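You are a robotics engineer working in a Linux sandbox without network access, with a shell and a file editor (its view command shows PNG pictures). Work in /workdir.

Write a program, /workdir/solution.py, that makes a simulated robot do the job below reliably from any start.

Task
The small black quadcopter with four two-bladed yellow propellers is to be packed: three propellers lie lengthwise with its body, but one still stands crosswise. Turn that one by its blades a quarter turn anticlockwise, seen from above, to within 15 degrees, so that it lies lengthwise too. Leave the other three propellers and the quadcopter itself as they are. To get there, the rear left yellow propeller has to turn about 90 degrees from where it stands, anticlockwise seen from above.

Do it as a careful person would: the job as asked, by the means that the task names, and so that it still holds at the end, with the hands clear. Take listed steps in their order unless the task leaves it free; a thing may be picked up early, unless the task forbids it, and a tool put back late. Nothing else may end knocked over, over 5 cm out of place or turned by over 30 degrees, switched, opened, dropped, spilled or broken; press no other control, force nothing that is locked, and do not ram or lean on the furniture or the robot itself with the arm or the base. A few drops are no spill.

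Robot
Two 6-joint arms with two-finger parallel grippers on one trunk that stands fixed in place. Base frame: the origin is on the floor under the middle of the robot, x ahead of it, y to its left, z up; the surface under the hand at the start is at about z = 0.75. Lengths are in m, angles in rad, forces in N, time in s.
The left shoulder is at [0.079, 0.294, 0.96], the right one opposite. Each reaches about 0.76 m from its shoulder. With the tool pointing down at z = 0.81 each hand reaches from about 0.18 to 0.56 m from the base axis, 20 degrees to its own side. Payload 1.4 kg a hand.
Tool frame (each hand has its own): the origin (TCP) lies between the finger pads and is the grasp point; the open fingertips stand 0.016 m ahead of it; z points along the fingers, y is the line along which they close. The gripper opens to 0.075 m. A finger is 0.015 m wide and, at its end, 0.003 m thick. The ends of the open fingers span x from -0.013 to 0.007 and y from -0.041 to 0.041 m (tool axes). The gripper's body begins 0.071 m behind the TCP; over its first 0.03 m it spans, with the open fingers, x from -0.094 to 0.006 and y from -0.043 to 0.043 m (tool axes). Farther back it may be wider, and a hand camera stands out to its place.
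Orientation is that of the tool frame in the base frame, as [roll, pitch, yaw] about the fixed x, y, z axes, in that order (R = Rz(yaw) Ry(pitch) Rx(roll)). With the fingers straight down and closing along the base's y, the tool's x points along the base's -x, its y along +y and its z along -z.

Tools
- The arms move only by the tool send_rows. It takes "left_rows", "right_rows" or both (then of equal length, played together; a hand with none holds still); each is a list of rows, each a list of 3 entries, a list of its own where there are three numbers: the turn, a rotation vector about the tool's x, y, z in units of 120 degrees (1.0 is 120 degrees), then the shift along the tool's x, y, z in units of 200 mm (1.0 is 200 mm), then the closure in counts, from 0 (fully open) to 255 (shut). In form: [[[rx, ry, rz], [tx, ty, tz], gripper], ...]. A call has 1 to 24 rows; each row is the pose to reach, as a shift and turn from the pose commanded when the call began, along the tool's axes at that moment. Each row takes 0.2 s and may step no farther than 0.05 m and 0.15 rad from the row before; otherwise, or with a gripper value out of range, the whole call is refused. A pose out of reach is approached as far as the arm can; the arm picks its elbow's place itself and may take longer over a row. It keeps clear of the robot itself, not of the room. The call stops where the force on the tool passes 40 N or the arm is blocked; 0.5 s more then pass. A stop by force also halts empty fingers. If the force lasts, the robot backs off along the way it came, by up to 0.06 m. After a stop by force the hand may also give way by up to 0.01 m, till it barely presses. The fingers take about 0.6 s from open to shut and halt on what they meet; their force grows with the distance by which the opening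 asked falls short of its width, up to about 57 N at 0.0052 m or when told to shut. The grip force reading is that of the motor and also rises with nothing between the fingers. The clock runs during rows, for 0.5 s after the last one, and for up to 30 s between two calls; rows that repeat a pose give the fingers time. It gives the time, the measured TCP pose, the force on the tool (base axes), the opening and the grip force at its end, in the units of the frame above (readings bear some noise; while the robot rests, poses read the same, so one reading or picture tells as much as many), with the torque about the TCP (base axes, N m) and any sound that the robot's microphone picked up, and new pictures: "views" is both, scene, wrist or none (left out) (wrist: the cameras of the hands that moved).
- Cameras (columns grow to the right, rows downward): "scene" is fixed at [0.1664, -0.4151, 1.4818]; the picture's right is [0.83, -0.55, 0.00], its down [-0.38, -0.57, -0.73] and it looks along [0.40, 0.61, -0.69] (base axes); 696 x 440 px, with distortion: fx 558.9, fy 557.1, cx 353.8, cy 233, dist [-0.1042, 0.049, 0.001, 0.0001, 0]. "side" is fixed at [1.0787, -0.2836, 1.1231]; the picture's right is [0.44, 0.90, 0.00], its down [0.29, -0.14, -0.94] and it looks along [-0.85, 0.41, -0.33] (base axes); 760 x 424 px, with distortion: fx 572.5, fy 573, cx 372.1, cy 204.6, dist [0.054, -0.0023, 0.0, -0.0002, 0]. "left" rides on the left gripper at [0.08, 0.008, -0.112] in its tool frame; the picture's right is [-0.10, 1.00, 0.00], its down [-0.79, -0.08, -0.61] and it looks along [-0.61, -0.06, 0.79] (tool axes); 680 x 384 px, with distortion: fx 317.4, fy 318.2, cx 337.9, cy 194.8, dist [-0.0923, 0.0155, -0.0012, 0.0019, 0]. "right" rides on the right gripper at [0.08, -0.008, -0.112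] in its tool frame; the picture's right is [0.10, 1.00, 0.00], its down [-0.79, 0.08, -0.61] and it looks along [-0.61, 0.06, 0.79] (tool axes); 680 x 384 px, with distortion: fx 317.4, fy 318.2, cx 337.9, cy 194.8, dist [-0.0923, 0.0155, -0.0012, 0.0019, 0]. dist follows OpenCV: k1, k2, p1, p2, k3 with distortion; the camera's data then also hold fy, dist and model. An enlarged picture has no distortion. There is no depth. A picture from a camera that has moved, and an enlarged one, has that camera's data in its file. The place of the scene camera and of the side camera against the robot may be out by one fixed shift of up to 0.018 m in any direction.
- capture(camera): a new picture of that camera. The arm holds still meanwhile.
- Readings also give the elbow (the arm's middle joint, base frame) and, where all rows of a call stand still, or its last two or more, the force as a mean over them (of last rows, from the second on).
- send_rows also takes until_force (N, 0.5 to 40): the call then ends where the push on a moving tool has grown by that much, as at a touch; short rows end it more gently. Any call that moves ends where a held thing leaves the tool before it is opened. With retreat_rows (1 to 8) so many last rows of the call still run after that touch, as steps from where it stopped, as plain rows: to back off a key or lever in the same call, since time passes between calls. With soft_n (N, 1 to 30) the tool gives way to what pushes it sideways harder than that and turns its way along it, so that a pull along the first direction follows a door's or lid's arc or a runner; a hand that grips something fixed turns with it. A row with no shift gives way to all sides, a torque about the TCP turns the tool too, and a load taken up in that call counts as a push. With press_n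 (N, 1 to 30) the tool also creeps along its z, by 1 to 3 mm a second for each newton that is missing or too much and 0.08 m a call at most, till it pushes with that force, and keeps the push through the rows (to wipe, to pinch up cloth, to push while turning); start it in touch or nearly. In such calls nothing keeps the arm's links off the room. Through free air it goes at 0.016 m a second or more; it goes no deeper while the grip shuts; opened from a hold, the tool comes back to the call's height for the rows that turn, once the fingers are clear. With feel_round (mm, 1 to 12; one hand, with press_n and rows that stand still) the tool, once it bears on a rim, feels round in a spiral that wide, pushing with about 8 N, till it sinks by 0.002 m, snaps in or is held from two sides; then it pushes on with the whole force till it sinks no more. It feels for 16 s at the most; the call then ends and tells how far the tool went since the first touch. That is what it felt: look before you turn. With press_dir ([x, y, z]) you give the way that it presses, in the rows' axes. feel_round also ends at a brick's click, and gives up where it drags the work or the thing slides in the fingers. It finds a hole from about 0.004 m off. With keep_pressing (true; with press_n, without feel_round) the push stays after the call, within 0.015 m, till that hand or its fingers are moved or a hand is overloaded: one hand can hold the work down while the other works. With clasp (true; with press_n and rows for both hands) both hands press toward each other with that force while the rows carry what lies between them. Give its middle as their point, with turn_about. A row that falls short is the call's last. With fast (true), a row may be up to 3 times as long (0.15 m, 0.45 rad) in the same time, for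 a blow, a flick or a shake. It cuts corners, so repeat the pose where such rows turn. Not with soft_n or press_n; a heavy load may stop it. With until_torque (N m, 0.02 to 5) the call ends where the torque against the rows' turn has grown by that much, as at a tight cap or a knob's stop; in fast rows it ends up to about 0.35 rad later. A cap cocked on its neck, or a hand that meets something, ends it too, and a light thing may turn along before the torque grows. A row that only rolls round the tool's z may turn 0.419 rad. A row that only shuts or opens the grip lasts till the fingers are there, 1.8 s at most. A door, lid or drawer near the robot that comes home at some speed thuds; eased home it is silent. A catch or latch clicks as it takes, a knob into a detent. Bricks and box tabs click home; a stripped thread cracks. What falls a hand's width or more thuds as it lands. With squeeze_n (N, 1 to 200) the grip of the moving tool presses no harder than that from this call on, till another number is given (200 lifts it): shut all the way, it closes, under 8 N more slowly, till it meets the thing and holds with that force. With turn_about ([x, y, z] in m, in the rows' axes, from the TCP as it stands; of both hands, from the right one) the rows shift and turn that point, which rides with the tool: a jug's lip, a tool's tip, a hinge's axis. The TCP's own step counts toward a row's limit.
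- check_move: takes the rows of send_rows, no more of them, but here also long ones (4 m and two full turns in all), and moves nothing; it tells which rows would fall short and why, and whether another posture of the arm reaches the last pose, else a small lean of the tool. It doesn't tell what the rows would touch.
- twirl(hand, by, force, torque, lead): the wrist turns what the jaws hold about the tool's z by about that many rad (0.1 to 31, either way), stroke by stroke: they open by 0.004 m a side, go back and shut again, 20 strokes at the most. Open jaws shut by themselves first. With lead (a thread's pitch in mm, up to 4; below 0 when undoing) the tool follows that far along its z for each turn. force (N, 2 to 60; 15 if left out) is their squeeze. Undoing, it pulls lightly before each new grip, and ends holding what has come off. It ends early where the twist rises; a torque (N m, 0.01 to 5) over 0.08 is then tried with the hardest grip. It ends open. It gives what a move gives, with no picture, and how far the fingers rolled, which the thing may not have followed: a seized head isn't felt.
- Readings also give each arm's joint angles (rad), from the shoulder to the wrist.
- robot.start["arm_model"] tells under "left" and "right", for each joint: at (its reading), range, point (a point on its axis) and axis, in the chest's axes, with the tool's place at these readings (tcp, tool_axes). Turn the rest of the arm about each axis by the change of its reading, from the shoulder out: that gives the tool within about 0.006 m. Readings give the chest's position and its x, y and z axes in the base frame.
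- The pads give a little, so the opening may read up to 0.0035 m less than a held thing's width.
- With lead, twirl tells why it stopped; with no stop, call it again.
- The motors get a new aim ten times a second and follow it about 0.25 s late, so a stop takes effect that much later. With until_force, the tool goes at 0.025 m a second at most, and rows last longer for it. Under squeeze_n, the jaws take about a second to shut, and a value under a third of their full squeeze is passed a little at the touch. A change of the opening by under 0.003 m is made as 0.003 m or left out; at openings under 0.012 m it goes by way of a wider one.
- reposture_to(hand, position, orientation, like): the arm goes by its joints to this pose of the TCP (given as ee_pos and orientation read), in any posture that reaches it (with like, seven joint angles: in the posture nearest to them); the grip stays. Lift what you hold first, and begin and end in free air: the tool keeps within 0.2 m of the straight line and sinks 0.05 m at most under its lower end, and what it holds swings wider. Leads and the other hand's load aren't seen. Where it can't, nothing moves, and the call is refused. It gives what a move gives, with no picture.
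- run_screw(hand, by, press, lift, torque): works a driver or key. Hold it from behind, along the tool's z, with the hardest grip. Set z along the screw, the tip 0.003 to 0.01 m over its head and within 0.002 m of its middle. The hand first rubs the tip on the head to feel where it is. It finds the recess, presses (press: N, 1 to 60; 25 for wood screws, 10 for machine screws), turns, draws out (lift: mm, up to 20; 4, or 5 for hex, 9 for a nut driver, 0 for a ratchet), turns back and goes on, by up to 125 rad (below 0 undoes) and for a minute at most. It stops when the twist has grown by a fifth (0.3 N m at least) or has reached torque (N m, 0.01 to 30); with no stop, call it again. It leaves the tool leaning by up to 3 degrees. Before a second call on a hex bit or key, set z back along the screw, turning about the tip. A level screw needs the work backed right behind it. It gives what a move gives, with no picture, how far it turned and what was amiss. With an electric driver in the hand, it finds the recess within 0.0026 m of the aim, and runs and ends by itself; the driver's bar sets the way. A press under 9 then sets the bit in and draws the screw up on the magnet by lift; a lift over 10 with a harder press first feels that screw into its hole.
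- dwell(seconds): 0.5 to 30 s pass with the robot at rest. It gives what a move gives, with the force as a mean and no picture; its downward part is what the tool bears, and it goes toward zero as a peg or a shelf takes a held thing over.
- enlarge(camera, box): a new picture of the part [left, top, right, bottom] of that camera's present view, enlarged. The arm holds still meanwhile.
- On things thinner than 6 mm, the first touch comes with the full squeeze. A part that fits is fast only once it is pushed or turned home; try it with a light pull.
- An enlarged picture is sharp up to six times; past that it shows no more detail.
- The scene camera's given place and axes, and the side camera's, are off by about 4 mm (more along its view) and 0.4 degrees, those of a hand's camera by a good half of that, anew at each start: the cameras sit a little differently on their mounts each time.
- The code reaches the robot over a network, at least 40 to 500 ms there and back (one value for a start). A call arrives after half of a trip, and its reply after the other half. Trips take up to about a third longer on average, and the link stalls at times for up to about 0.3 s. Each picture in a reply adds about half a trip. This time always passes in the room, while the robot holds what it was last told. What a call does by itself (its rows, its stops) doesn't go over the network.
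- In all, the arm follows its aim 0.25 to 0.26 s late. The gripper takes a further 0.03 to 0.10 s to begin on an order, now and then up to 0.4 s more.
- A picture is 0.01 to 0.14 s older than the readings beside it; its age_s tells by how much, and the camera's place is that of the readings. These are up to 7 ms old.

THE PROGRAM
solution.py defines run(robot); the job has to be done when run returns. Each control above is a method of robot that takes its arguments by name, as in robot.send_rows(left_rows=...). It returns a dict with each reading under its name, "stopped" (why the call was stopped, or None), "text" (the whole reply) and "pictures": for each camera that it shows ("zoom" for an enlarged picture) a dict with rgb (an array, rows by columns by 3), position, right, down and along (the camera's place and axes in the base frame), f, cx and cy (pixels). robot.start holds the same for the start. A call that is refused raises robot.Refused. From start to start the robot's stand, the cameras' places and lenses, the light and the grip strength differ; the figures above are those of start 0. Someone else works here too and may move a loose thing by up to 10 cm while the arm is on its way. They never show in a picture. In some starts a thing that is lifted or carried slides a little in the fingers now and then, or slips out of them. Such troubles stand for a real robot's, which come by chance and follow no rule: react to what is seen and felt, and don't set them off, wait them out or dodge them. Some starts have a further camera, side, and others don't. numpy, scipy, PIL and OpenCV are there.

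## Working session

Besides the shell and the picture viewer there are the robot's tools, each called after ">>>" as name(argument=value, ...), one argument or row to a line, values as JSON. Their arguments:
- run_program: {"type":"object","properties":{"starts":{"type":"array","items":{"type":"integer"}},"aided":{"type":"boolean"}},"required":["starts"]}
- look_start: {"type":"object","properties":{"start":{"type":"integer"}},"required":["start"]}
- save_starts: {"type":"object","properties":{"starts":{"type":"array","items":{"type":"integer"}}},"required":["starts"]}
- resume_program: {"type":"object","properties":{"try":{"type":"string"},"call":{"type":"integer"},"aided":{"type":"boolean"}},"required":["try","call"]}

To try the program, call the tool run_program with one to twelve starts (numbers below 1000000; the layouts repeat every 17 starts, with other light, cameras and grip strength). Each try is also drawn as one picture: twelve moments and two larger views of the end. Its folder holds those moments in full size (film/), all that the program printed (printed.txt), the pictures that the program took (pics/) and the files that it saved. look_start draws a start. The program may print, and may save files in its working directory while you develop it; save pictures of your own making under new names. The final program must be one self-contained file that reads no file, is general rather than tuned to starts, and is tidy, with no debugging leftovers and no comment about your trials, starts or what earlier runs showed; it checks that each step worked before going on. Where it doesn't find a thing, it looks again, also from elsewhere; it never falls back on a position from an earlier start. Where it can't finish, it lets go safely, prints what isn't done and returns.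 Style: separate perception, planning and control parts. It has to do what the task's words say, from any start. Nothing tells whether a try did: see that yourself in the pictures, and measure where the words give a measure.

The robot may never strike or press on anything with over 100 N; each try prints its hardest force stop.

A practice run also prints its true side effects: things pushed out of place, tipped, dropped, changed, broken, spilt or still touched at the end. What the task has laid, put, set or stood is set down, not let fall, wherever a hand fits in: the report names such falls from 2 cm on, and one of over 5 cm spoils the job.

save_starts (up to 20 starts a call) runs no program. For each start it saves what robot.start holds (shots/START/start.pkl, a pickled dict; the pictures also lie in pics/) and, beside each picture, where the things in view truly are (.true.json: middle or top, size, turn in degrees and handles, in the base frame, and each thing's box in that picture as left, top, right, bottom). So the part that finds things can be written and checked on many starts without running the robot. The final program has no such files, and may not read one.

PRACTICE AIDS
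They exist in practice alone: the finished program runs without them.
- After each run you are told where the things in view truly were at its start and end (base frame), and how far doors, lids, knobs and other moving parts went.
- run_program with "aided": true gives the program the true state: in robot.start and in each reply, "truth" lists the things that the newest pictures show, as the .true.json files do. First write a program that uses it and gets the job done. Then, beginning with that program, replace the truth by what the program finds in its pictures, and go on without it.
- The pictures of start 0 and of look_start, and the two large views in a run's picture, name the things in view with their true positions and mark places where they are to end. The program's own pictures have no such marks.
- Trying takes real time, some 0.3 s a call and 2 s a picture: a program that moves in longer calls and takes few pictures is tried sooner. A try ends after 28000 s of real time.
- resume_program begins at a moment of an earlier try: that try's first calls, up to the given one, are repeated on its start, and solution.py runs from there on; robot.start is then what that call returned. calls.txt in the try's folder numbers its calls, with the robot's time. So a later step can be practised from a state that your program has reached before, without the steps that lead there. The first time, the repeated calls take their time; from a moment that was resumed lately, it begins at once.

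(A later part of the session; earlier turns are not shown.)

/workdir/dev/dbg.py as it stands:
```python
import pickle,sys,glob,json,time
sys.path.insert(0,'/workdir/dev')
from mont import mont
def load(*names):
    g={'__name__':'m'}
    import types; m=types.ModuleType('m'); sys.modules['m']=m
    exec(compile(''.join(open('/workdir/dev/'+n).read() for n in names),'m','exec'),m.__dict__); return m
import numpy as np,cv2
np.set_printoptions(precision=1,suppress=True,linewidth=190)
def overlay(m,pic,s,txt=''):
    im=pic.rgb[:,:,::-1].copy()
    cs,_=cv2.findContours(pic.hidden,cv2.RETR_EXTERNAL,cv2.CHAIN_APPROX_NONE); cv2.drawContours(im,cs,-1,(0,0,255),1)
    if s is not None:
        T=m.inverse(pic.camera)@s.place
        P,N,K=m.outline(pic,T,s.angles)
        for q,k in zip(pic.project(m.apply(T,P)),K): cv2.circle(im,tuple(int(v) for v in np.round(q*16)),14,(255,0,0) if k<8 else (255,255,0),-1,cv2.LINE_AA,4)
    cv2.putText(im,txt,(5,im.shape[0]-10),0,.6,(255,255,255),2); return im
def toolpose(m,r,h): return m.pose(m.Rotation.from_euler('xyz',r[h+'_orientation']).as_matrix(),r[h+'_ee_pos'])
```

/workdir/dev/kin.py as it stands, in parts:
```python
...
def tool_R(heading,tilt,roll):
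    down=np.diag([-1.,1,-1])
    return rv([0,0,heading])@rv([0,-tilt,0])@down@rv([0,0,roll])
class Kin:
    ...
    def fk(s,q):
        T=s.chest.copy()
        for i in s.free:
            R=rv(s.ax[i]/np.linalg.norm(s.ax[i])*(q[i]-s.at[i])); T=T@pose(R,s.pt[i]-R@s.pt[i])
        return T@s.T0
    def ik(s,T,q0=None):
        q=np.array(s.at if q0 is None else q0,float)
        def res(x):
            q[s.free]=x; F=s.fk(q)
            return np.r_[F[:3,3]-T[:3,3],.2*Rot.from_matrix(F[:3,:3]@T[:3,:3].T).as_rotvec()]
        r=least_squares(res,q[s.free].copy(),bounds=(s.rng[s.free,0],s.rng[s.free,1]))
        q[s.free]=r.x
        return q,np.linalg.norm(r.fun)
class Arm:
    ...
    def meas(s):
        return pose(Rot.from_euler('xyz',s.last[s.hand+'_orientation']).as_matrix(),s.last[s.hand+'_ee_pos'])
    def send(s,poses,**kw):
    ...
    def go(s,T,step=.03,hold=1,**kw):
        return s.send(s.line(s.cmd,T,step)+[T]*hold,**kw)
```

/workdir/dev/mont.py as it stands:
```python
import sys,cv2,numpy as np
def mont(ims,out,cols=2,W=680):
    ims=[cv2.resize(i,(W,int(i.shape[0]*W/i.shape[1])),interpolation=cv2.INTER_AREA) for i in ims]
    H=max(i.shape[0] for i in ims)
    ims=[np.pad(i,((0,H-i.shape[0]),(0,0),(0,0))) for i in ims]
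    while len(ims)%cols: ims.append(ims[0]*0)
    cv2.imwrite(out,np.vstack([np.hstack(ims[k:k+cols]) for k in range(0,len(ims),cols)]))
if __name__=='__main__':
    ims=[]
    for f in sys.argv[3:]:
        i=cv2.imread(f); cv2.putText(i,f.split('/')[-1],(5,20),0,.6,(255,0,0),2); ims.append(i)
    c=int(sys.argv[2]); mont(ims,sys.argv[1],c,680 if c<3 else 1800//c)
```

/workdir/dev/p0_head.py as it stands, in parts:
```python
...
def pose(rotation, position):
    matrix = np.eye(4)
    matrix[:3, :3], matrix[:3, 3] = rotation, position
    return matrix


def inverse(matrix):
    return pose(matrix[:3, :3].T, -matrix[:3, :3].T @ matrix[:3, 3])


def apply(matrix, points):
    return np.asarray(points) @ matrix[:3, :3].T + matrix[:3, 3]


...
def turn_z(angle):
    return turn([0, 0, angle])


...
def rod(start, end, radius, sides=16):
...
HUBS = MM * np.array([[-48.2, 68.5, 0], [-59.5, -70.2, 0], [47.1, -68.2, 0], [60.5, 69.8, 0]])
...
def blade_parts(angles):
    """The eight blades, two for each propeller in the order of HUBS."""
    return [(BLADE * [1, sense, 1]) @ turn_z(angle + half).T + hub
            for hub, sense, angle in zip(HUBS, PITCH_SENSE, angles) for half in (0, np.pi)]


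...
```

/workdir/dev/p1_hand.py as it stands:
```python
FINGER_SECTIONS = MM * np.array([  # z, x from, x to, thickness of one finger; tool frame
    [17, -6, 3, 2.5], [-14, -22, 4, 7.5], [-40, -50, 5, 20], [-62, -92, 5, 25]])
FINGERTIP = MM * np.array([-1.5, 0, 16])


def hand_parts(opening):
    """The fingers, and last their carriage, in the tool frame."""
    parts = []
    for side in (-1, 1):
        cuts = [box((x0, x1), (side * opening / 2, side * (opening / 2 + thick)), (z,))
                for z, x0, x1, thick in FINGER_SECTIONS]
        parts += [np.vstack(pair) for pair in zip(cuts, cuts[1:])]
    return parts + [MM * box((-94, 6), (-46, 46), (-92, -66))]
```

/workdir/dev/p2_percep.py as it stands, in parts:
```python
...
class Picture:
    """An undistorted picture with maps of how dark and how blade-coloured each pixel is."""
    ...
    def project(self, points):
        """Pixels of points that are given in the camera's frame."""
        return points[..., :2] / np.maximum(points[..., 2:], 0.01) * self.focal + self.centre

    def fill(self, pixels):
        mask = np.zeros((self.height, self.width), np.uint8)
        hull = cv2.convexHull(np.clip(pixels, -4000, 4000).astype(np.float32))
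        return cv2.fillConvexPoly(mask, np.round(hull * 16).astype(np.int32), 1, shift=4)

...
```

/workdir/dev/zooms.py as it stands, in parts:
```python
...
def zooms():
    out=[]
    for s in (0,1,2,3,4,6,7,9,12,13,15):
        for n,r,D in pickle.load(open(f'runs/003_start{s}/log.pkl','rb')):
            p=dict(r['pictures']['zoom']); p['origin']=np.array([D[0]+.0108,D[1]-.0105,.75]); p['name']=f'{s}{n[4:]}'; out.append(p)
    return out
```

View /tmp/m0.png

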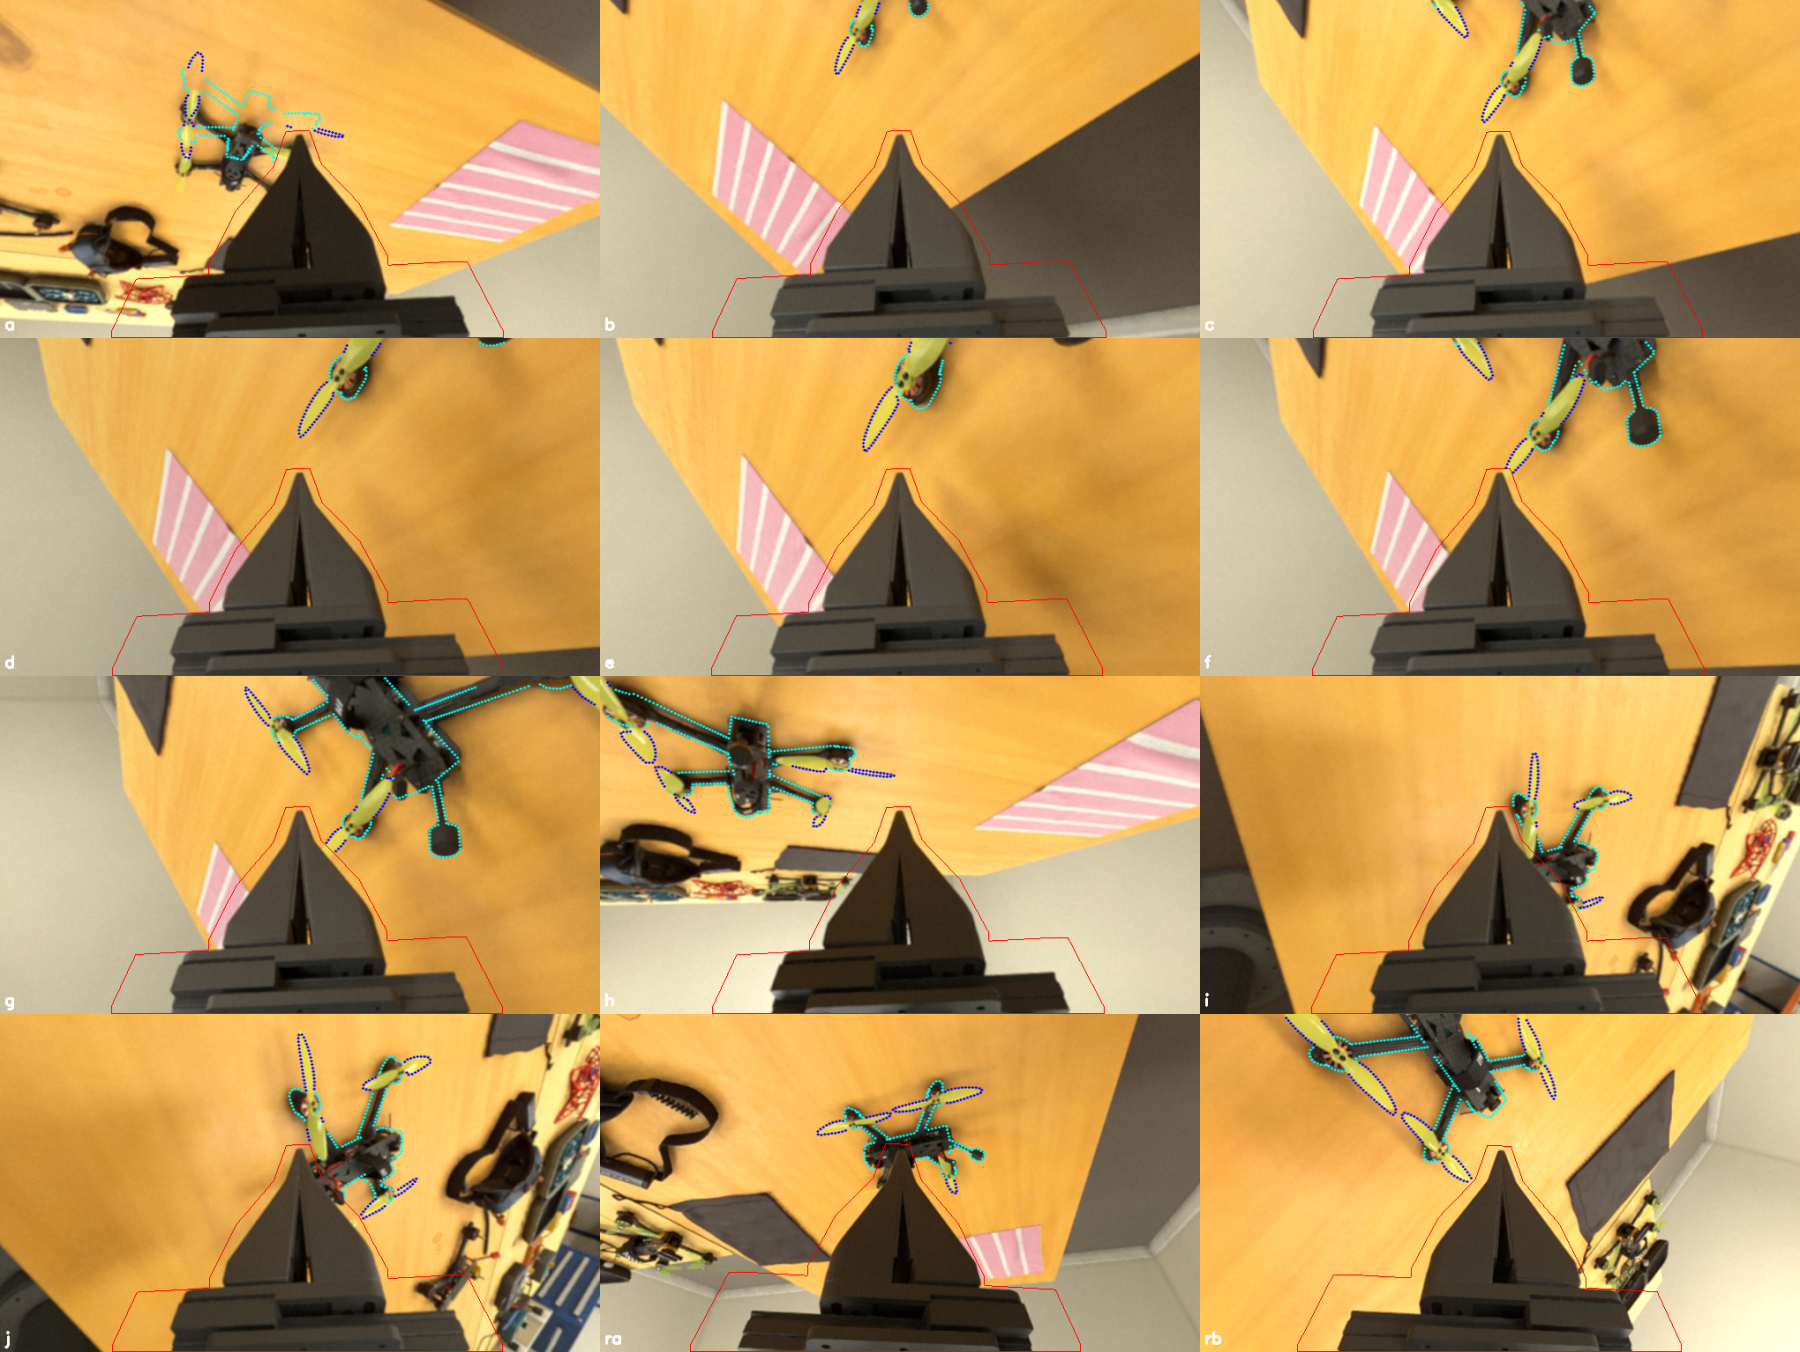

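```bash
cd /workdir; cat > /tmp/f.py <<'E'
exec(open('/workdir/dev/dbg.py').read())
m=load('p0_head.py','p1_hand.py','p2_percep.py')
import kin
from scipy.spatial import cKDTree, ConvexHull
st=pickle.load(open('shots/0/start.pkl','rb')); K=kin.Kin(st,'left')
rng=np.random.default_rng(0)
def surf(P,n):
    h=ConvexHull(P,qhull_options='QJ'); tri=P[h.simplices]; a=np.linalg.norm(np.cross(tri[:,1]-tri[:,0],tri[:,2]-tri[:,0]),axis=1)
    k=rng.choice(len(a),int(a.sum()/2*n)+5,p=a/a.sum()); w=rng.dirichlet([1,1,1],len(k)); return np.vstack([P,(tri[k]*w[...,None]).sum(1)])
hp=m.hand_parts(0)
tipc=np.vstack([surf(hp[i],2e6) for i in (0,3)])
rest=np.vstack([surf(hp[i],1e5) for i in (1,2,4,5,6)]+[surf(m.rod([-.044,0,-.08],[-.044,0,-.2],.032),5e4)])
cam=np.vstack([surf(m.rod([.08,.008,-.112],[.08+.015,.008,-.112-.02],.015),1e5),surf(m.rod([.08,.008,-.125],[-.02,0,-.125],.005),1e5)])
Xc=m.inverse(toolpose(m,st,'left'))@m.Picture(st['pictures']['left']).camera
ims=[]
for hub in ([.6788,-.0405],[.6078,-.0405]):
  D=m.pose(m.turn_z(-np.pi/4),[*hub,.75])
  for roll in (-110,-90,-75,20,30,45,60,75):
   for hd in (-20,-35,-50):
    out=[]
    for tilt in range(20,66,2):
        R=kin.tool_R(*np.radians([hd,tilt,roll])); P=m.apply(D,m.HUBS[0]+m.turn_z(np.radians(55))@[.04,0,.010])
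        q,e=K.ik(m.pose(R,P-R@m.FINGERTIP))
        if e<1e-4 and q[3]>.6: break
    else: continue
    Rd=D[:3,:3].T@R; c=(tipc-m.FINGERTIP)@Rd.T; low=c[:,2].min(); c[:,2]+=.010-low
    sl=c[(c[:,2]>.017)&(c[:,2]<.020)]; cen=sl.mean(0)*[1,1,0]
    dmin=[9,9,9]
    for a in (50,80,110,140,165):
        tip=m.HUBS[0]+m.turn_z(np.radians(a))@[.037,0,0]-cen+[0,0,.010-low]
        T=m.pose(Rd,tip-Rd@m.FINGERTIP)
        ang=np.radians([max(93,a+20),0,0,0])
        dr=cKDTree(np.vstack([surf(p,2e5) for p in m.FRAME+m.blade_parts(ang)[1:]]))
        for i,cl in enumerate((tipc[::8],rest,cam)): dmin[i]=min(dmin[i],dr.query(m.apply(T,cl))[0].min())
        if hub[0]>.65 and hd==-20 and roll in(-90,30,45,60) and a in (50,110,165):
            pic=m.Picture(st['pictures']['left']); im=np.full((384,680,3),200,np.uint8); C=m.inverse(T@Xc)
            for p in m.FRAME: im[pic.fill(pic.project(m.apply(C,p)))>0]=40
            for p in m.blade_parts(ang): im[pic.fill(pic.project(m.apply(C,p)))>0]=(0,220,200)
            for p in hp: im[pic.fill(pic.project(m.apply(m.inverse(Xc),p)))>0]=(120,60,60)
            cv2.putText(im,f'roll {roll} a {a}',(5,370),0,.8,(0,0,255),2); ims.append(im)
    print(hub[0],'roll',roll,'hd',hd,'tilt',tilt,'clear tip/hand/cam',np.array(dmin)*1000,'table hand/cam',np.array([m.apply(T,rest)[:,2].min(),m.apply(T,cam)[:,2].min()])*1000,'slice',np.ptp(sl[:,:2],axis=0)*1000,cen[:2]*1000,'q7',round(q[6],2))
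mont(ims,'/tmp/m0.png',3,450)
E
python3 /tmp/f.py
```

```text
0.6788 roll -110 hd -20 tilt 46 clear tip/hand/cam [12.4 13.8 47.3] table hand/cam [ 16.6 102. ] slice [28.  16.3] [-8.9 -0.7] q7 1.88
0.6788 roll -110 hd -35 tilt 54 clear tip/hand/cam [ 8.4 11.2 34.1] table hand/cam [ 1.4 86.7] slice [37.2 19.2] [-12.8   2.2] q7 1.68
0.6788 roll -90 hd -20 tilt 50 clear tip/hand/cam [11.  10.1 22.3] table hand/cam [26.1 75.9] slice [23.2 18.3] [-9.4 -1. ] q7 1.53
0.6788 roll -90 hd -35 tilt 58 clear tip/hand/cam [ 8.3  8.2 12.7] table hand/cam [17.1 60.1] slice [26.1 22.4] [-13.1   1.5] q7 1.36
0.6788 roll -75 hd -20 tilt 52 clear tip/hand/cam [ 9.9  9.4 16. ] table hand/cam [25.1 55.8] slice [16.9 17.4] [-7.6 -1.4] q7 1.27
0.6788 roll -75 hd -35 tilt 60 clear tip/hand/cam [10.9 10.1 13.5] table hand/cam [14.4 38.3] slice [26.7 19. ] [-10.8   0.4] q7 1.11
0.6788 roll 20 hd -20 tilt 58 clear tip/hand/cam [ 9.6  8.6 58. ] table hand/cam [24.2  3.8] slice [21.3 13.8] [-6.8 -3.3] q7 -0.33
0.6788 roll 20 hd -35 tilt 58 clear tip/hand/cam [12.4 11.4 80.9] table hand/cam [24.2  3.8] slice [22.7 10.9] [-7.5 -1.4] q7 -0.5
0.6788 roll 20 hd -50 tilt 64 clear tip/hand/cam [ 13.2  14.1 101.1] table hand/cam [ 21.2 -13.9] slice [30.6 12.8] [-10.1   0.7] q7 -0.65
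0.6788 roll 30 hd -20 tilt 56 clear tip/hand/cam [10.   9.3 59.4] table hand/cam [24.5 16.2] slice [21.1 12.5] [-6.4 -3. ] q7 -0.5
0.6788 roll 30 hd -35 tilt 56 clear tip/hand/cam [13.2 12.3 79.7] table hand/cam [24.5 16.2] slice [23.1 10.3] [-6.9 -1.3] q7 -0.68
0.6788 roll 30 hd -50 tilt 62 clear tip/hand/cam [13.6 15.4 99.5] table hand/cam [21.6 -0.7] slice [29.4 13.7] [-9.   0.6] q7 -0.84
0.6788 roll 45 hd -20 tilt 56 clear tip/hand/cam [10.4  8.3 56. ] table hand/cam [23.8 28.4] slice [22.7 12.8] [-5.9 -3.2] q7 -0.75
0.6788 roll 45 hd -35 tilt 54 clear tip/hand/cam [14.6 13.9 77.9] table hand/cam [24.8 33.1] slice [23. 13.] [-6.  -1.6] q7 -0.94
0.6788 roll 45 hd -50 tilt 58 clear tip/hand/cam [14.9 16.4 98. ] table hand/cam [22.8 23.7] slice [26.6 14.6] [-7.3  0.2] q7 -1.12
0.6788 roll 60 hd -20 tilt 54 clear tip/hand/cam [12.1  0.4 54.9] table hand/cam [24.3 47.4] slice [23.1 15.1] [-5.7 -3.8] q7 -1.0
0.6788 roll 60 hd -35 tilt 52 clear tip/hand/cam [14.4  7.8 76.4] table hand/cam [25.3 51.7] slice [22.7 15.7] [-5.9 -2.1] q7 -1.2
0.6788 roll 60 hd -50 tilt 56 clear tip/hand/cam [13.9  4.5 96.5] table hand/cam [23.3 43.1] slice [25.2 15.8] [-7.2 -0.4] q7 -1.4
0.6788 roll 75 hd -20 tilt 52 clear tip/hand/cam [11.4  0.2 54.3] table hand/cam [25.1 68. ] slice [21.8 19.6] [-5.9 -4.7] q7 -1.26
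0.6788 roll 75 hd -35 tilt 50 clear tip/hand/cam [12.1  0.4 75.5] table hand/cam [26.  71.8] slice [20.4 17.8] [-6.5 -2.8] q7 -1.47
0.6788 roll 75 hd -50 tilt 52 clear tip/hand/cam [11.3  0.8 96.2] table hand/cam [25.1 68. ] slice [19.7 16.9] [-7.5 -1.1] q7 -1.68
0.6078 roll -110 hd -20 tilt 26 clear tip/hand/cam [14.5 22.1 68.8] table hand/cam [ 33.4 127.8] slice [18.7 14.9] [-5.   0.2] q7 1.9
0.6078 roll -110 hd -35 tilt 30 clear tip/hand/cam [13.8 20.9 64.5] table hand/cam [ 31.8 124.8] slice [18.2 15.7] [-5.3  1.5] q7 1.64
0.6078 roll -110 hd -50 tilt 40 clear tip/hand/cam [12.8 18.5 55.1] table hand/cam [ 27.2 112.3] slice [19.1 17.9] [-6.4  3.2] q7 1.4
0.6078 roll -90 hd -20 tilt 30 clear tip/hand/cam [14.2 18.7 49.2] table hand/cam [ 34.3 108.2] slice [15.9 15.8] [-5.1  0.2] q7 1.55
0.6078 roll -90 hd -35 tilt 34 clear tip/hand/cam [13.6 17.8 43.1] table hand/cam [ 32.9 102.7] slice [13.3 15.8] [-5.5  1.3] q7 1.3
0.6078 roll -90 hd -50 tilt 42 clear tip/hand/cam [12.8 17.6 40.2] table hand/cam [29.7 90.4] slice [14.4 17.6] [-6.5  3. ] q7 1.06
0.6078 roll -75 hd -20 tilt 32 clear tip/hand/cam [15.3 17.7 35.3] table hand/cam [33.6 94. ] slice [11.8 14.8] [-4.1 -0. ] q7 1.29
0.6078 roll -75 hd -35 tilt 36 clear tip/hand/cam [15.  17.9 29.9] table hand/cam [32.1 87.1] slice [12.5 14.9] [-4.6  0.9] q7 1.04
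0.6078 roll -75 hd -50 tilt 44 clear tip/hand/cam [14.5 18.8 40.9] table hand/cam [28.8 72. ] slice [17.7 17.1] [-5.6  2.3] q7 0.82
0.6078 roll 20 hd -20 tilt 38 clear tip/hand/cam [15.1 16.5 78.2] table hand/cam [32.8 55.1] slice [14.6  9.9] [-3.3 -1.7] q7 -0.29
0.6078 roll 20 hd -35 tilt 38 clear tip/hand/cam [16.7 18.4 98. ] table hand/cam [32.8 55.1] slice [15.7  8.9] [-3.6 -0.8] q7 -0.52
0.6078 roll 20 hd -50 tilt 40 clear tip/hand/cam [ 16.6  21.  112.6] table hand/cam [32.  50.3] slice [17.4 11.6] [-4.   0.2] q7 -0.77
0.6078 roll 30 hd -20 tilt 38 clear tip/hand/cam [15.  16.3 81.9] table hand/cam [32.4 59.6] slice [15.2  9.5] [-3.1 -1.8] q7 -0.45
0.6078 roll 30 hd -35 tilt 38 clear tip/hand/cam [17.3 18.7 98. ] table hand/cam [32.4 59.6] slice [16.9 10.4] [-3.4 -0.9] q7 -0.69
0.6078 roll 30 hd -50 tilt 38 clear tip/hand/cam [ 16.8  22.4 111.5] table hand/cam [32.4 59.6] slice [17.5 12.4] [-3.6 -0. ] q7 -0.94
0.6078 roll 45 hd -20 tilt 38 clear tip/hand/cam [15.5 16.8 83.3] table hand/cam [31.8 68.8] slice [16.5 11.1] [-2.8 -2.1] q7 -0.7
0.6078 roll 45 hd -35 tilt 36 clear tip/hand/cam [17.3 20.5 96.7] table hand/cam [32.6 73. ] slice [17.2 13.1] [-3.2 -1.2] q7 -0.94
0.6078 roll 45 hd -50 tilt 36 clear tip/hand/cam [ 16.8  23.6 109.4] table hand/cam [32.6 73. ] slice [16.8 14.3] [-3.4 -0.4] q7 -1.2
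0.6078 roll 60 hd -20 tilt 36 clear tip/hand/cam [17.4 13.3 83.4] table hand/cam [32.2 84. ] slice [17.  13.8] [-3.  -2.4] q7 -0.95
0.6078 roll 60 hd -35 tilt 34 clear tip/hand/cam [17.1 14.9 95.4] table hand/cam [33.  87.7] slice [16.  14.7] [-3.2 -1.5] q7 -1.2
0.6078 roll 60 hd -50 tilt 34 clear tip/hand/cam [ 16.8  22.6 107.7] table hand/cam [33.  87.7] slice [14.7 14.8] [-3.5 -0.6] q7 -1.46
0.6078 roll 75 hd -20 tilt 34 clear tip/hand/cam [14.9  4.7 82.8] table hand/cam [32.9 99.2] slice [15.8 16.4] [-3.1 -2.9] q7 -1.2
0.6078 roll 75 hd -35 tilt 32 clear tip/hand/cam [15.3 12.3 94.6] table hand/cam [ 33.6 102.2] slice [14.2 16.2] [-3.4 -2. ] q7 -1.46
0.6078 roll 75 hd -50 tilt 30 clear tip/hand/cam [ 15.4  13.7 108.2] table hand/cam [ 34.3 105.1] slice [12.2 15.2] [-3.5 -1.1] q7 -1.73
```

View /tmp/m0.png

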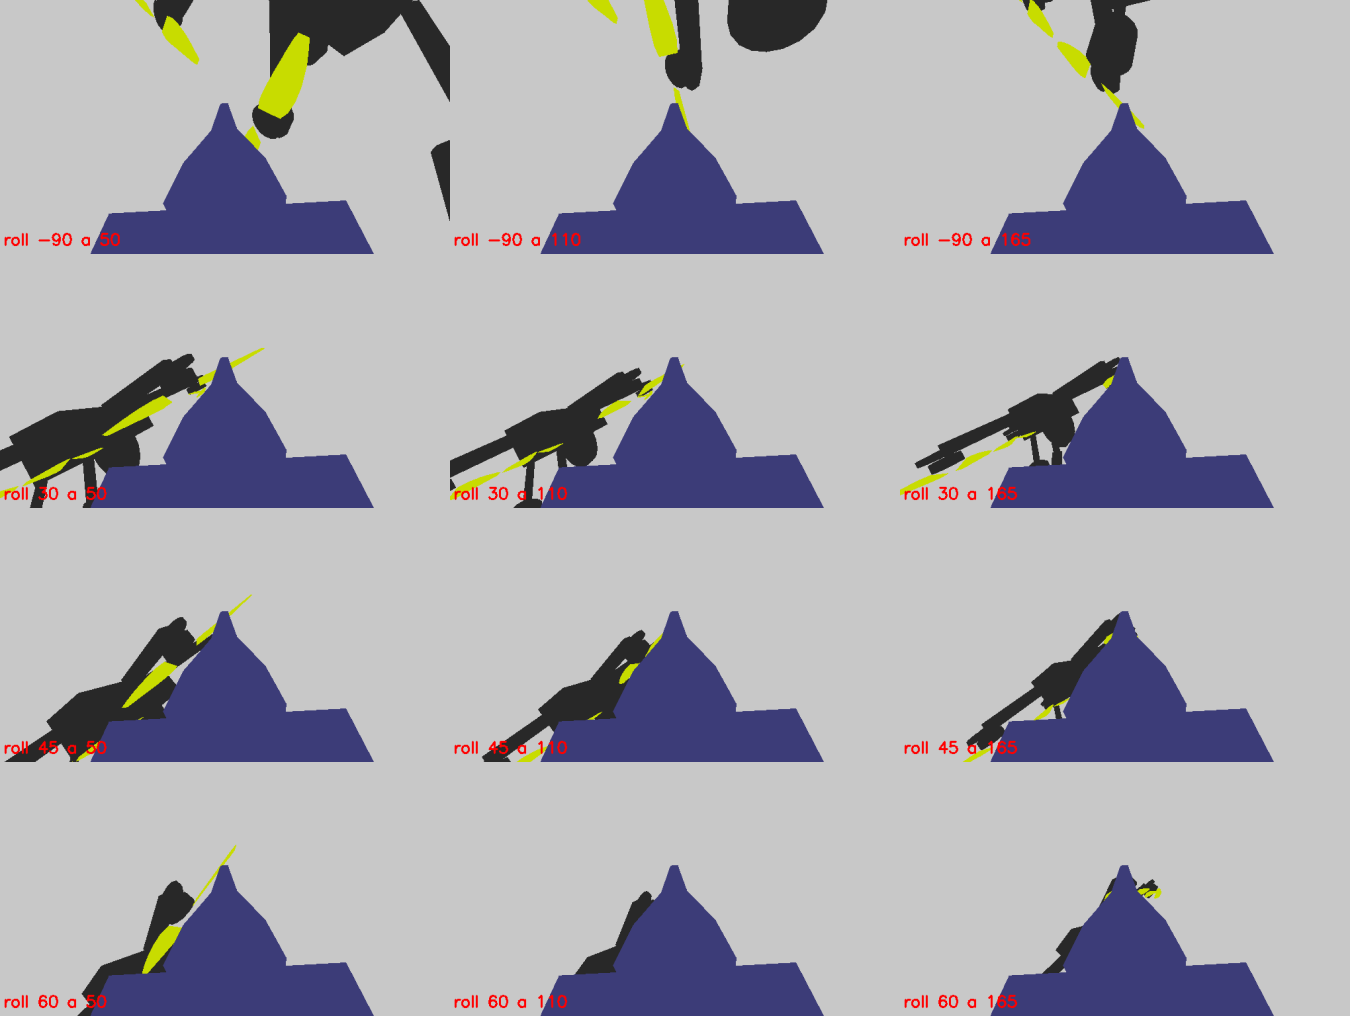

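```bash
cd /workdir; cat > dev/explore3.py <<'E'
def run(robot):
    L=Arm(robot,'left'); K=Kin(robot.start,'left'); log=[]
    np.set_printoptions(precision=1,suppress=True,linewidth=200)
    H=np.array([t for t in robot.start['truth'] if t['name']=='small quadcopter'][0]['centre'])+[.025,.072,0]; H[2]=.75
    tip=np.array([-.003,0,.016])
    def at(P,hd,tilt,roll):
        R=tool_R(*np.radians([hd,tilt,roll])); return pose(R,np.array(P)-R@tip)
    state={'q':np.array(robot.start['left_joint angles'])}
    def rec(name,r):
        q=np.array(r['left_joint angles']); qc,e=K.ik(L.cmd,q); log.append((name,r,L.cmd.copy())); m=L.meas()
        print(name,r['time_s'],'err',(m[:3,3]-L.cmd[:3,3])*1000,'q-qc',np.delete(q-qc,2)*1000,'dq',np.delete(q-state['q'],2)*1000,'fk',(K.fk(q)-m)[:3,3]*1000,r['left_wrist_force'],r['stopped'],'REACH' if 'out of reach' in r['text'] else '')
        state['q']=q
    rec('start',robot.start)
    T=at(H+[-.1,.03,.2],-20,40,-100)
    L.last=robot.reposture_to(hand='left',position=T[:3,3].tolist(),orientation=Rot.from_matrix(T[:3,:3]).as_euler('xyz').tolist(),like=K.ik(T)[0].tolist()); L.cmd=T; rec('repo',L.last)
    L.grip=255
    rec('shut',L.send([T]*4,views='wrist',squeeze_n=15))
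    for nm,d,t in (('look1',[.03,-.12,.17],40),('look2',[.03,-.08,.14],50),('look3',[.04,-.04,.10],52)):
        T=at(H+d,-25,t+12*(nm=='look1'),-100); rec(nm,L.go(T,views='wrist'))
        log.append(('zoom',robot.enlarge(camera='left',box=[0,0,680,384]),None))
    def arc(a,z): return at(H+[.04*np.cos(np.radians(a)),.04*np.sin(np.radians(a)),z],-20,54,-100)
    for z in (.10,.09,.085,.08,.075): rec('down',L.go(arc(0,z),views='wrist' if z in(.1,.075) else 'none'))
    for a in range(10,121,10): rec('arc%d'%a,L.go(arc(a,.075),step=.004,views='wrist' if a%30==0 else 'none'))
    for z in (.078,.081,.084,.087,.09,.093,.096,.093,.09,.087,.084,.081,.078,.075): rec('z',L.go(arc(120,z),hold=0))
    rec('dw',robot.dwell(seconds=2))
    pickle.dump(log,open('log.pkl','wb'))
E
cat dev/kin.py dev/explore3.py > solution.py
```

```text
(no output)
```

>>> run_program(
  starts=[0,3],
  aided=true,
)

```text
start 0: the program ran to its end; ended at 49 s after 40 calls; force stops 0; side effects: none; picture: runs/004_start0/film.png
truly, at the start (base frame, m): rear left yellow propeller middle [0.694, 0.043, 0.767], turned to 0.0 degrees (shut 0.0, open 360.0); sponge middle [0.29, -0.262, 0.766]; cleaning dish middle [0.184, -0.368, 0.763], turned 135.0 degrees; rear right yellow propeller middle [0.587, -0.048, 0.767], turned to 31.0 degrees (shut 0.0, open 360.0); front right bare motor middle [0.55, -0.386, 0.771], turned to -0.0 degrees (shut 0.0, open 360.0); front right yellow propeller middle [0.664, -0.122, 0.767], turned to 357.0 degrees (shut 0.0, open 360.0); small quadcopter middle [0.668, -0.03, 0.78], turned 135.0 degrees
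truly, at the end (base frame, m): rear left yellow propeller middle [0.694, 0.043, 0.767], turned to 0.0 degrees (shut 0.0, open 360.0); small quadcopter middle [0.668, -0.03, 0.78], turned 135.0 degrees; rear right yellow propeller middle [0.587, -0.048, 0.767], turned to 31.0 degrees (shut 0.0, open 360.0); front left yellow propeller middle [0.771, -0.034, 0.767], turned to 335.0 degrees (shut 0.0, open 360.0); front right yellow propeller middle [0.664, -0.122, 0.767], turned to 357.0 degrees (shut 0.0, open 360.0); sponge middle [0.29, -0.262, 0.766]; cleaning dish middle [0.184, -0.368, 0.763], turned 135.0 degrees; dish cloth middle [0.968, 0.333, 0.751], its own corners [[1.177, 0.352, 0.751], [0.95, 0.541, 0.752], [0.759, 0.317, 0.751], [0.985, 0.123, 0.752]], 100% lying open; front right bare motor middle [0.55, -0.386, 0.771], turned to -0.0 degrees (shut 0.0, open 360.0); third head strap link middle [0.729, -0.289, 0.762], turned to -0.0 degrees (shut -60.0, open 60.0); fourth head strap link middle [0.762, -0.286, 0.762], turned to -0.0 degrees (shut -60.0, open 60.0)
truly, parts that move: rear left yellow propeller turns from 0 (shut) to 360 (open) degrees: 0 at the start, 0 to 0 on the way, 0 at the end; rear right yellow propeller turns from 0 (shut) to 360 (open) degrees: 31 at the start, 31 to 31 on the way, 31 at the end; front right bare motor turns from 0 (shut) to 360 (open) degrees: -0 at the start, -0 to -0 on the way, -0 at the end; front right yellow propeller turns from 0 (shut) to 360 (open) degrees: 357 at the start, 357 to 357 on the way, 357 at the end; front left yellow propeller turns from 0 (shut) to 360 (open) degrees: 335 at the start, 335 to 335 on the way, 335 at the end; third head strap link turns from -60 (shut) to 60 (open) degrees: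 -0 at the start, -0 to -0 on the way, -0 at the end; fourth head strap link turns from -60 (shut) to 60 (open) degrees: -0 at the start, -0 to -0 on the way, -0 at the end; second head strap link turns from -60 (shut) to 60 (open) degrees: -0 at the start, -0 to -0 on the way, -0 at the end
-17.   0.   2.] fk [-0.1 -0.7  0.2] [5.0, 0.0, -1.6] None 
arc120 34.2 err [-38.   36.    3.3] q-qc [ -49.1 -152.8  225.    -2.8  -24.1  -26.4] dq [  5. -16.  33. -16.   4.   0.] fk [ 0.1  0.3 -0.1] [4.9, -0.9, -1.9] None 
z 35.2 err [-37.6  35.2   5.2] q-qc [ -47.1 -155.9  227.5   -8.2  -22.1  -26.4] dq [  2. -10.   2.   2.   2.   0.] fk [-0.2  0.2 -0.5] [3.3, -0.8, -1.9] None 
z 36.1 err [-37.7  35.1   3.7] q-qc [ -47.1 -153.2  228.2  -14.6  -22.1  -26.4] dq [ 0. -4.  0.  1.  0.  0.] fk [0.2 0.2 0.1] [2.3, -0.2, -2.0] None 
z 37.0 err [-37.5  35.2   3. ] q-qc [ -47.1 -151.5  227.   -16.1  -22.1  -26.4] dq [ 0. -5. -2.  6.  0.  0.] fk [0.3 0.1 0.3] [1.6, -1.0, -3.1] None 
z 37.8 err [-37.9  35.1   2.2] q-qc [ -47.1 -151.9  228.   -16.7  -22.1  -26.4] dq [ 0. -7.  0.  7.  0.  0.] fk [0.5 0.2 0.8] [1.4, -0.8, -1.4] None 
z 38.7 err [-37.7  34.9   3. ] q-qc [ -47.1 -154.3  229.1  -17.4  -22.1  -26.4] dq [ 0. -9.  0.  7.  0.  0.] fk [0.2 0.4 0.8] [0.6, -0.5, -2.3] None 
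z 39.6 err [-38.5  35.3   3.3] q-qc [ -47.1 -155.8  230.4  -13.1  -22.1  -26.4] dq [ 0. -8.  0. 12.  0.  0.] fk [ 0.1  0.2 -0.2] [0.5, 0.1, -2.0] None 
z 40.4 err [-39.2  35.2   1.5] q-qc [ -46.1 -153.5  230.8  -10.9  -22.1  -26.4] dq [ 1. -4. -1. 10.  0.  0.] fk [-0.1 -0.1 -0.6] [-0.6, 0.3, -2.3] None 
z 41.3 err [-39.2  34.9   4.1] q-qc [ -46.1 -159.8  229.4   -5.1  -22.1  -26.4] dq [ 0.  0.  0. -2.  0.  0.] fk [0.2 0.2 0.2] [0.8, 0.5, -1.7] None 
z 42.2 err [-39.2  35.1   7. ] q-qc [ -46.1 -166.3  228.1    2.6  -22.1  -26.4] dq [0. 0. 0. 0. 0. 0.] fk [ 0.2 -0.   0.3] [1.4, -0.7, -0.4] None 
z 43.0 err [-38.6  34.7  10.3] q-qc [ -46.1 -170.9  227.     5.3  -22.1  -26.4] dq [ 0.  2.  0. -5.  0.  0.] fk [ 0.1  0.3 -0.2] [-0.4, 1.1, 0.5] None 
z 43.9 err [-37.1  34.3  14.7] q-qc [ -46.1 -177.5  226.     0.9  -22.1  -26.4] dq [  0.   0.   0. -12.   0.   0.] fk [0.3 0.3 0.6] [-1.9, 0.7, 2.2] None 
z 44.8 err [-35.4  34.4  19.7] q-qc [ -46.1 -182.2  225.2   -3.6  -22.1  -26.4] dq [  0.   2.   0. -12.   0.   0.] fk [ 0.1 -0.2 -0.3] [0.9, 0.1, 1.4] None 
z 45.7 err [-35.2  33.9  21.2] q-qc [ -46.1 -185.9  225.5   -0.2  -22.1  -26.4] dq [ 0.  3.  1. -4.  0.  0.] fk [-0.1  0.3 -0.1] [0.3, 0.4, 2.2] None 
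z 46.5 err [-35.9  34.   21.2] q-qc [ -46.1 -188.8  231.    -4.8  -21.1  -24.4] dq [  0.   4.   6. -12.   1.   2.] fk [0.3 0.5 0.5] [0.3, -0.1, 1.8] None 
dw 49.2 err [-35.9  34.   21.2] q-qc [ -46.1 -187.8  232.    -4.8  -21.1  -24.4] dq [0. 1. 1. 0. 0. 0.] fk [-0.1  0.6 -0.4] [-3.3, 1.7, 2.4] None

start 3: the program ran to its end; ended at 59 s after 40 calls; force stops 0; side effects: none; picture: runs/004_start3/film.png
truly, at the start (base frame, m): rear left yellow propeller middle [0.694, 0.043, 0.767], turned to 0.0 degrees (shut 0.0, open 360.0); sponge middle [0.29, -0.262, 0.766]; rear right yellow propeller middle [0.587, -0.048, 0.767], turned to 31.0 degrees (shut 0.0, open 360.0); cleaning dish middle [0.184, -0.368, 0.763], turned 135.0 degrees; front right yellow propeller middle [0.664, -0.122, 0.767], turned to 357.0 degrees (shut 0.0, open 360.0); front right bare motor middle [0.55, -0.386, 0.771], turned to -0.0 degrees (shut 0.0, open 360.0); small quadcopter middle [0.668, -0.03, 0.78], turned 135.0 degrees
truly, at the end (base frame, m): rear left yellow propeller middle [0.694, 0.043, 0.767], turned to 0.0 degrees (shut 0.0, open 360.0); small quadcopter middle [0.668, -0.03, 0.78], turned 135.0 degrees; rear right yellow propeller middle [0.587, -0.048, 0.767], turned to 31.0 degrees (shut 0.0, open 360.0); front left yellow propeller middle [0.771, -0.034, 0.767], turned to 335.0 degrees (shut 0.0, open 360.0); sponge middle [0.29, -0.262, 0.766]; front right yellow propeller middle [0.664, -0.122, 0.767], turned to 357.0 degrees (shut 0.0, open 360.0); cleaning dish middle [0.184, -0.368, 0.763], turned 135.0 degrees; front right bare motor middle [0.55, -0.386, 0.771], turned to -0.0 degrees (shut 0.0, open 360.0); dish cloth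 middle [0.968, 0.333, 0.751], its own corners [[1.177, 0.352, 0.751], [0.95, 0.541, 0.752], [0.759, 0.317, 0.751], [0.985, 0.123, 0.752]], 100% lying open; third head strap link middle [0.729, -0.289, 0.762], turned to -0.0 degrees (shut -60.0, open 60.0); fourth head strap link middle [0.762, -0.286, 0.762], turned to -0.0 degrees (shut -60.0, open 60.0)
truly, parts that move: rear left yellow propeller turns from 0 (shut) to 360 (open) degrees: 0 at the start, 0 to 0 on the way, 0 at the end; rear right yellow propeller turns from 0 (shut) to 360 (open) degrees: 31 at the start, 31 to 31 on the way, 31 at the end; front right yellow propeller turns from 0 (shut) to 360 (open) degrees: 357 at the start, 357 to 357 on the way, 357 at the end; front right bare motor turns from 0 (shut) to 360 (open) degrees: -0 at the start, -0 to -0 on the way, -0 at the end; front left yellow propeller turns from 0 (shut) to 360 (open) degrees: 335 at the start, 335 to 335 on the way, 335 at the end; third head strap link turns from -60 (shut) to 60 (open) degrees: -0 at the start, -0 to -0 on the way, -0 at the end; fourth head strap link turns from -60 (shut) to 60 (open) degrees: -0 at the start, -0 to -0 on the way, -0 at the end; second head strap link turns from -60 (shut) to 60 (open) degrees: -0 at the start, -0 to -0 on the way, -0 at the end
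 0.   2.] fk [ 0.3 -0.1  0.4] [6.1, -2.1, -3.3] None 
arc120 40.4 err [-34.1  32.6   2.6] q-qc [ -43.6 -138.4  204.4   -2.9  -18.7  -20.9] dq [  9. -16.  30. -14.   3.   3.] fk [0.2 0.4 0.2] [4.9, -0.4, -1.1] None 
z 41.7 err [-34.1  33.    4.7] q-qc [ -43.6 -143.5  210.   -10.2  -20.7  -20.9] dq [  0. -12.   5.   0.  -2.   0.] fk [-0.1 -0.3  0.1] [6.5, -1.1, -2.8] None 
z 42.8 err [-33.8  32.6   2.6] q-qc [ -43.6 -138.8  208.7  -14.7  -18.7  -20.9] dq [ 0. -2. -2.  3.  2.  0.] fk [0.2 0.3 0.5] [2.5, -0.1, -1.5] None 
z 43.9 err [-34.3  32.8   3.3] q-qc [ -43.6 -140.1  209.5  -15.2  -18.7  -20.9] dq [ 0. -8.  0.  7.  0.  0.] fk [0.6 0.1 0.1] [1.6, 0.7, -2.5] None 
z 44.9 err [-33.3  32.9   6. ] q-qc [ -43.6 -144.5  210.5  -20.8  -18.7  -20.9] dq [  0. -11.   0.   2.   0.   0.] fk [ 0.5 -0.2  0.3] [3.4, -0.7, -1.9] None 
z 46.0 err [-34.8  33.1   2.5] q-qc [ -43.6 -140.9  211.6  -14.5  -18.7  -20.9] dq [ 0. -3.  0. 14.  0.  0.] fk [ 0.3 -0.  -0.1] [1.6, -0.1, -1.9] None 
z 47.0 err [-35.   33.1   2.7] q-qc [ -43.6 -143.5  212.9  -13.2  -18.7  -20.9] dq [ 0. -9.  0.  9.  0.  0.] fk [0.2 0.1 0.2] [1.6, -0.2, -2.2] None 
z 48.1 err [-35.4  32.9   3.1] q-qc [ -43.6 -144.1  214.3  -14.   -18.7  -20.9] dq [ 0. -7.  0.  7.  0.  0.] fk [ 0.3  0.3 -0.5] [1.2, -0.2, -2.8] None 
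z 49.1 err [-35.3  32.9   5.9] q-qc [ -43.6 -150.5  212.9   -6.2  -18.7  -20.9] dq [0. 0. 0. 0. 0. 0.] fk [ 0.2  0.3 -0.3] [-1.2, -0.1, -1.4] None 
z 50.2 err [-35.2  33.1   9.2] q-qc [ -43.6 -156.9  211.6   -0.5  -18.7  -20.9] dq [ 0.  0.  0. -2.  0.  0.] fk [ 0.3  0.1 -0.2] [4.7, -1.1, -1.0] None 
z 51.3 err [-34.3  32.4  13.2] q-qc [ -41.6 -163.5  210.5    0.2  -18.7  -20.9] dq [ 2.  0.  0. -7.  0.  0.] fk [ 0.1 -0.6  0.1] [-0.8, 0.3, 1.3] None 
z 52.4 err [-33.5  32.3  17.1] q-qc [ -41.6 -170.1  209.5    0.8  -18.7  -20.9] dq [ 0.  0.  0. -7.  0.  0.] fk [ 0.2 -0.7  0.5] [-2.2, 0.9, 2.8] None 
z 53.4 err [-33.   32.   17.4] q-qc [ -41.6 -167.8  208.7   -0.7  -18.7  -20.9] dq [ 0.  9.  0. -9.  0.  0.] fk [ 0.1 -0.5 -0.3] [-0.5, 1.6, 1.6] None 
z 54.6 err [-32.   32.1  18.9] q-qc [ -41.6 -169.5  210.    -3.2  -18.7  -20.9] dq [  0.   5.   2. -10.   0.   0.] fk [-0.6 -0.7 -0.5] [-1.1, 0.5, 2.5] None 
z 55.7 err [-32.5  32.   18.8] q-qc [ -41.6 -171.4  211.4   -4.9  -18.7  -20.9] dq [ 0.  5.  2. -9.  0.  0.] fk [ 0.1 -0.6  0.6] [1.1, 0.0, 1.2] None 
dw 58.5 err [-32.5  32.   18.8] q-qc [ -41.6 -169.4  211.4   -4.9  -18.7  -20.9] dq [0. 2. 0. 0. 0. 0.] fk [-0.1 -0.6 -0.6] [0.5, 1.1, 2.3] None
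```

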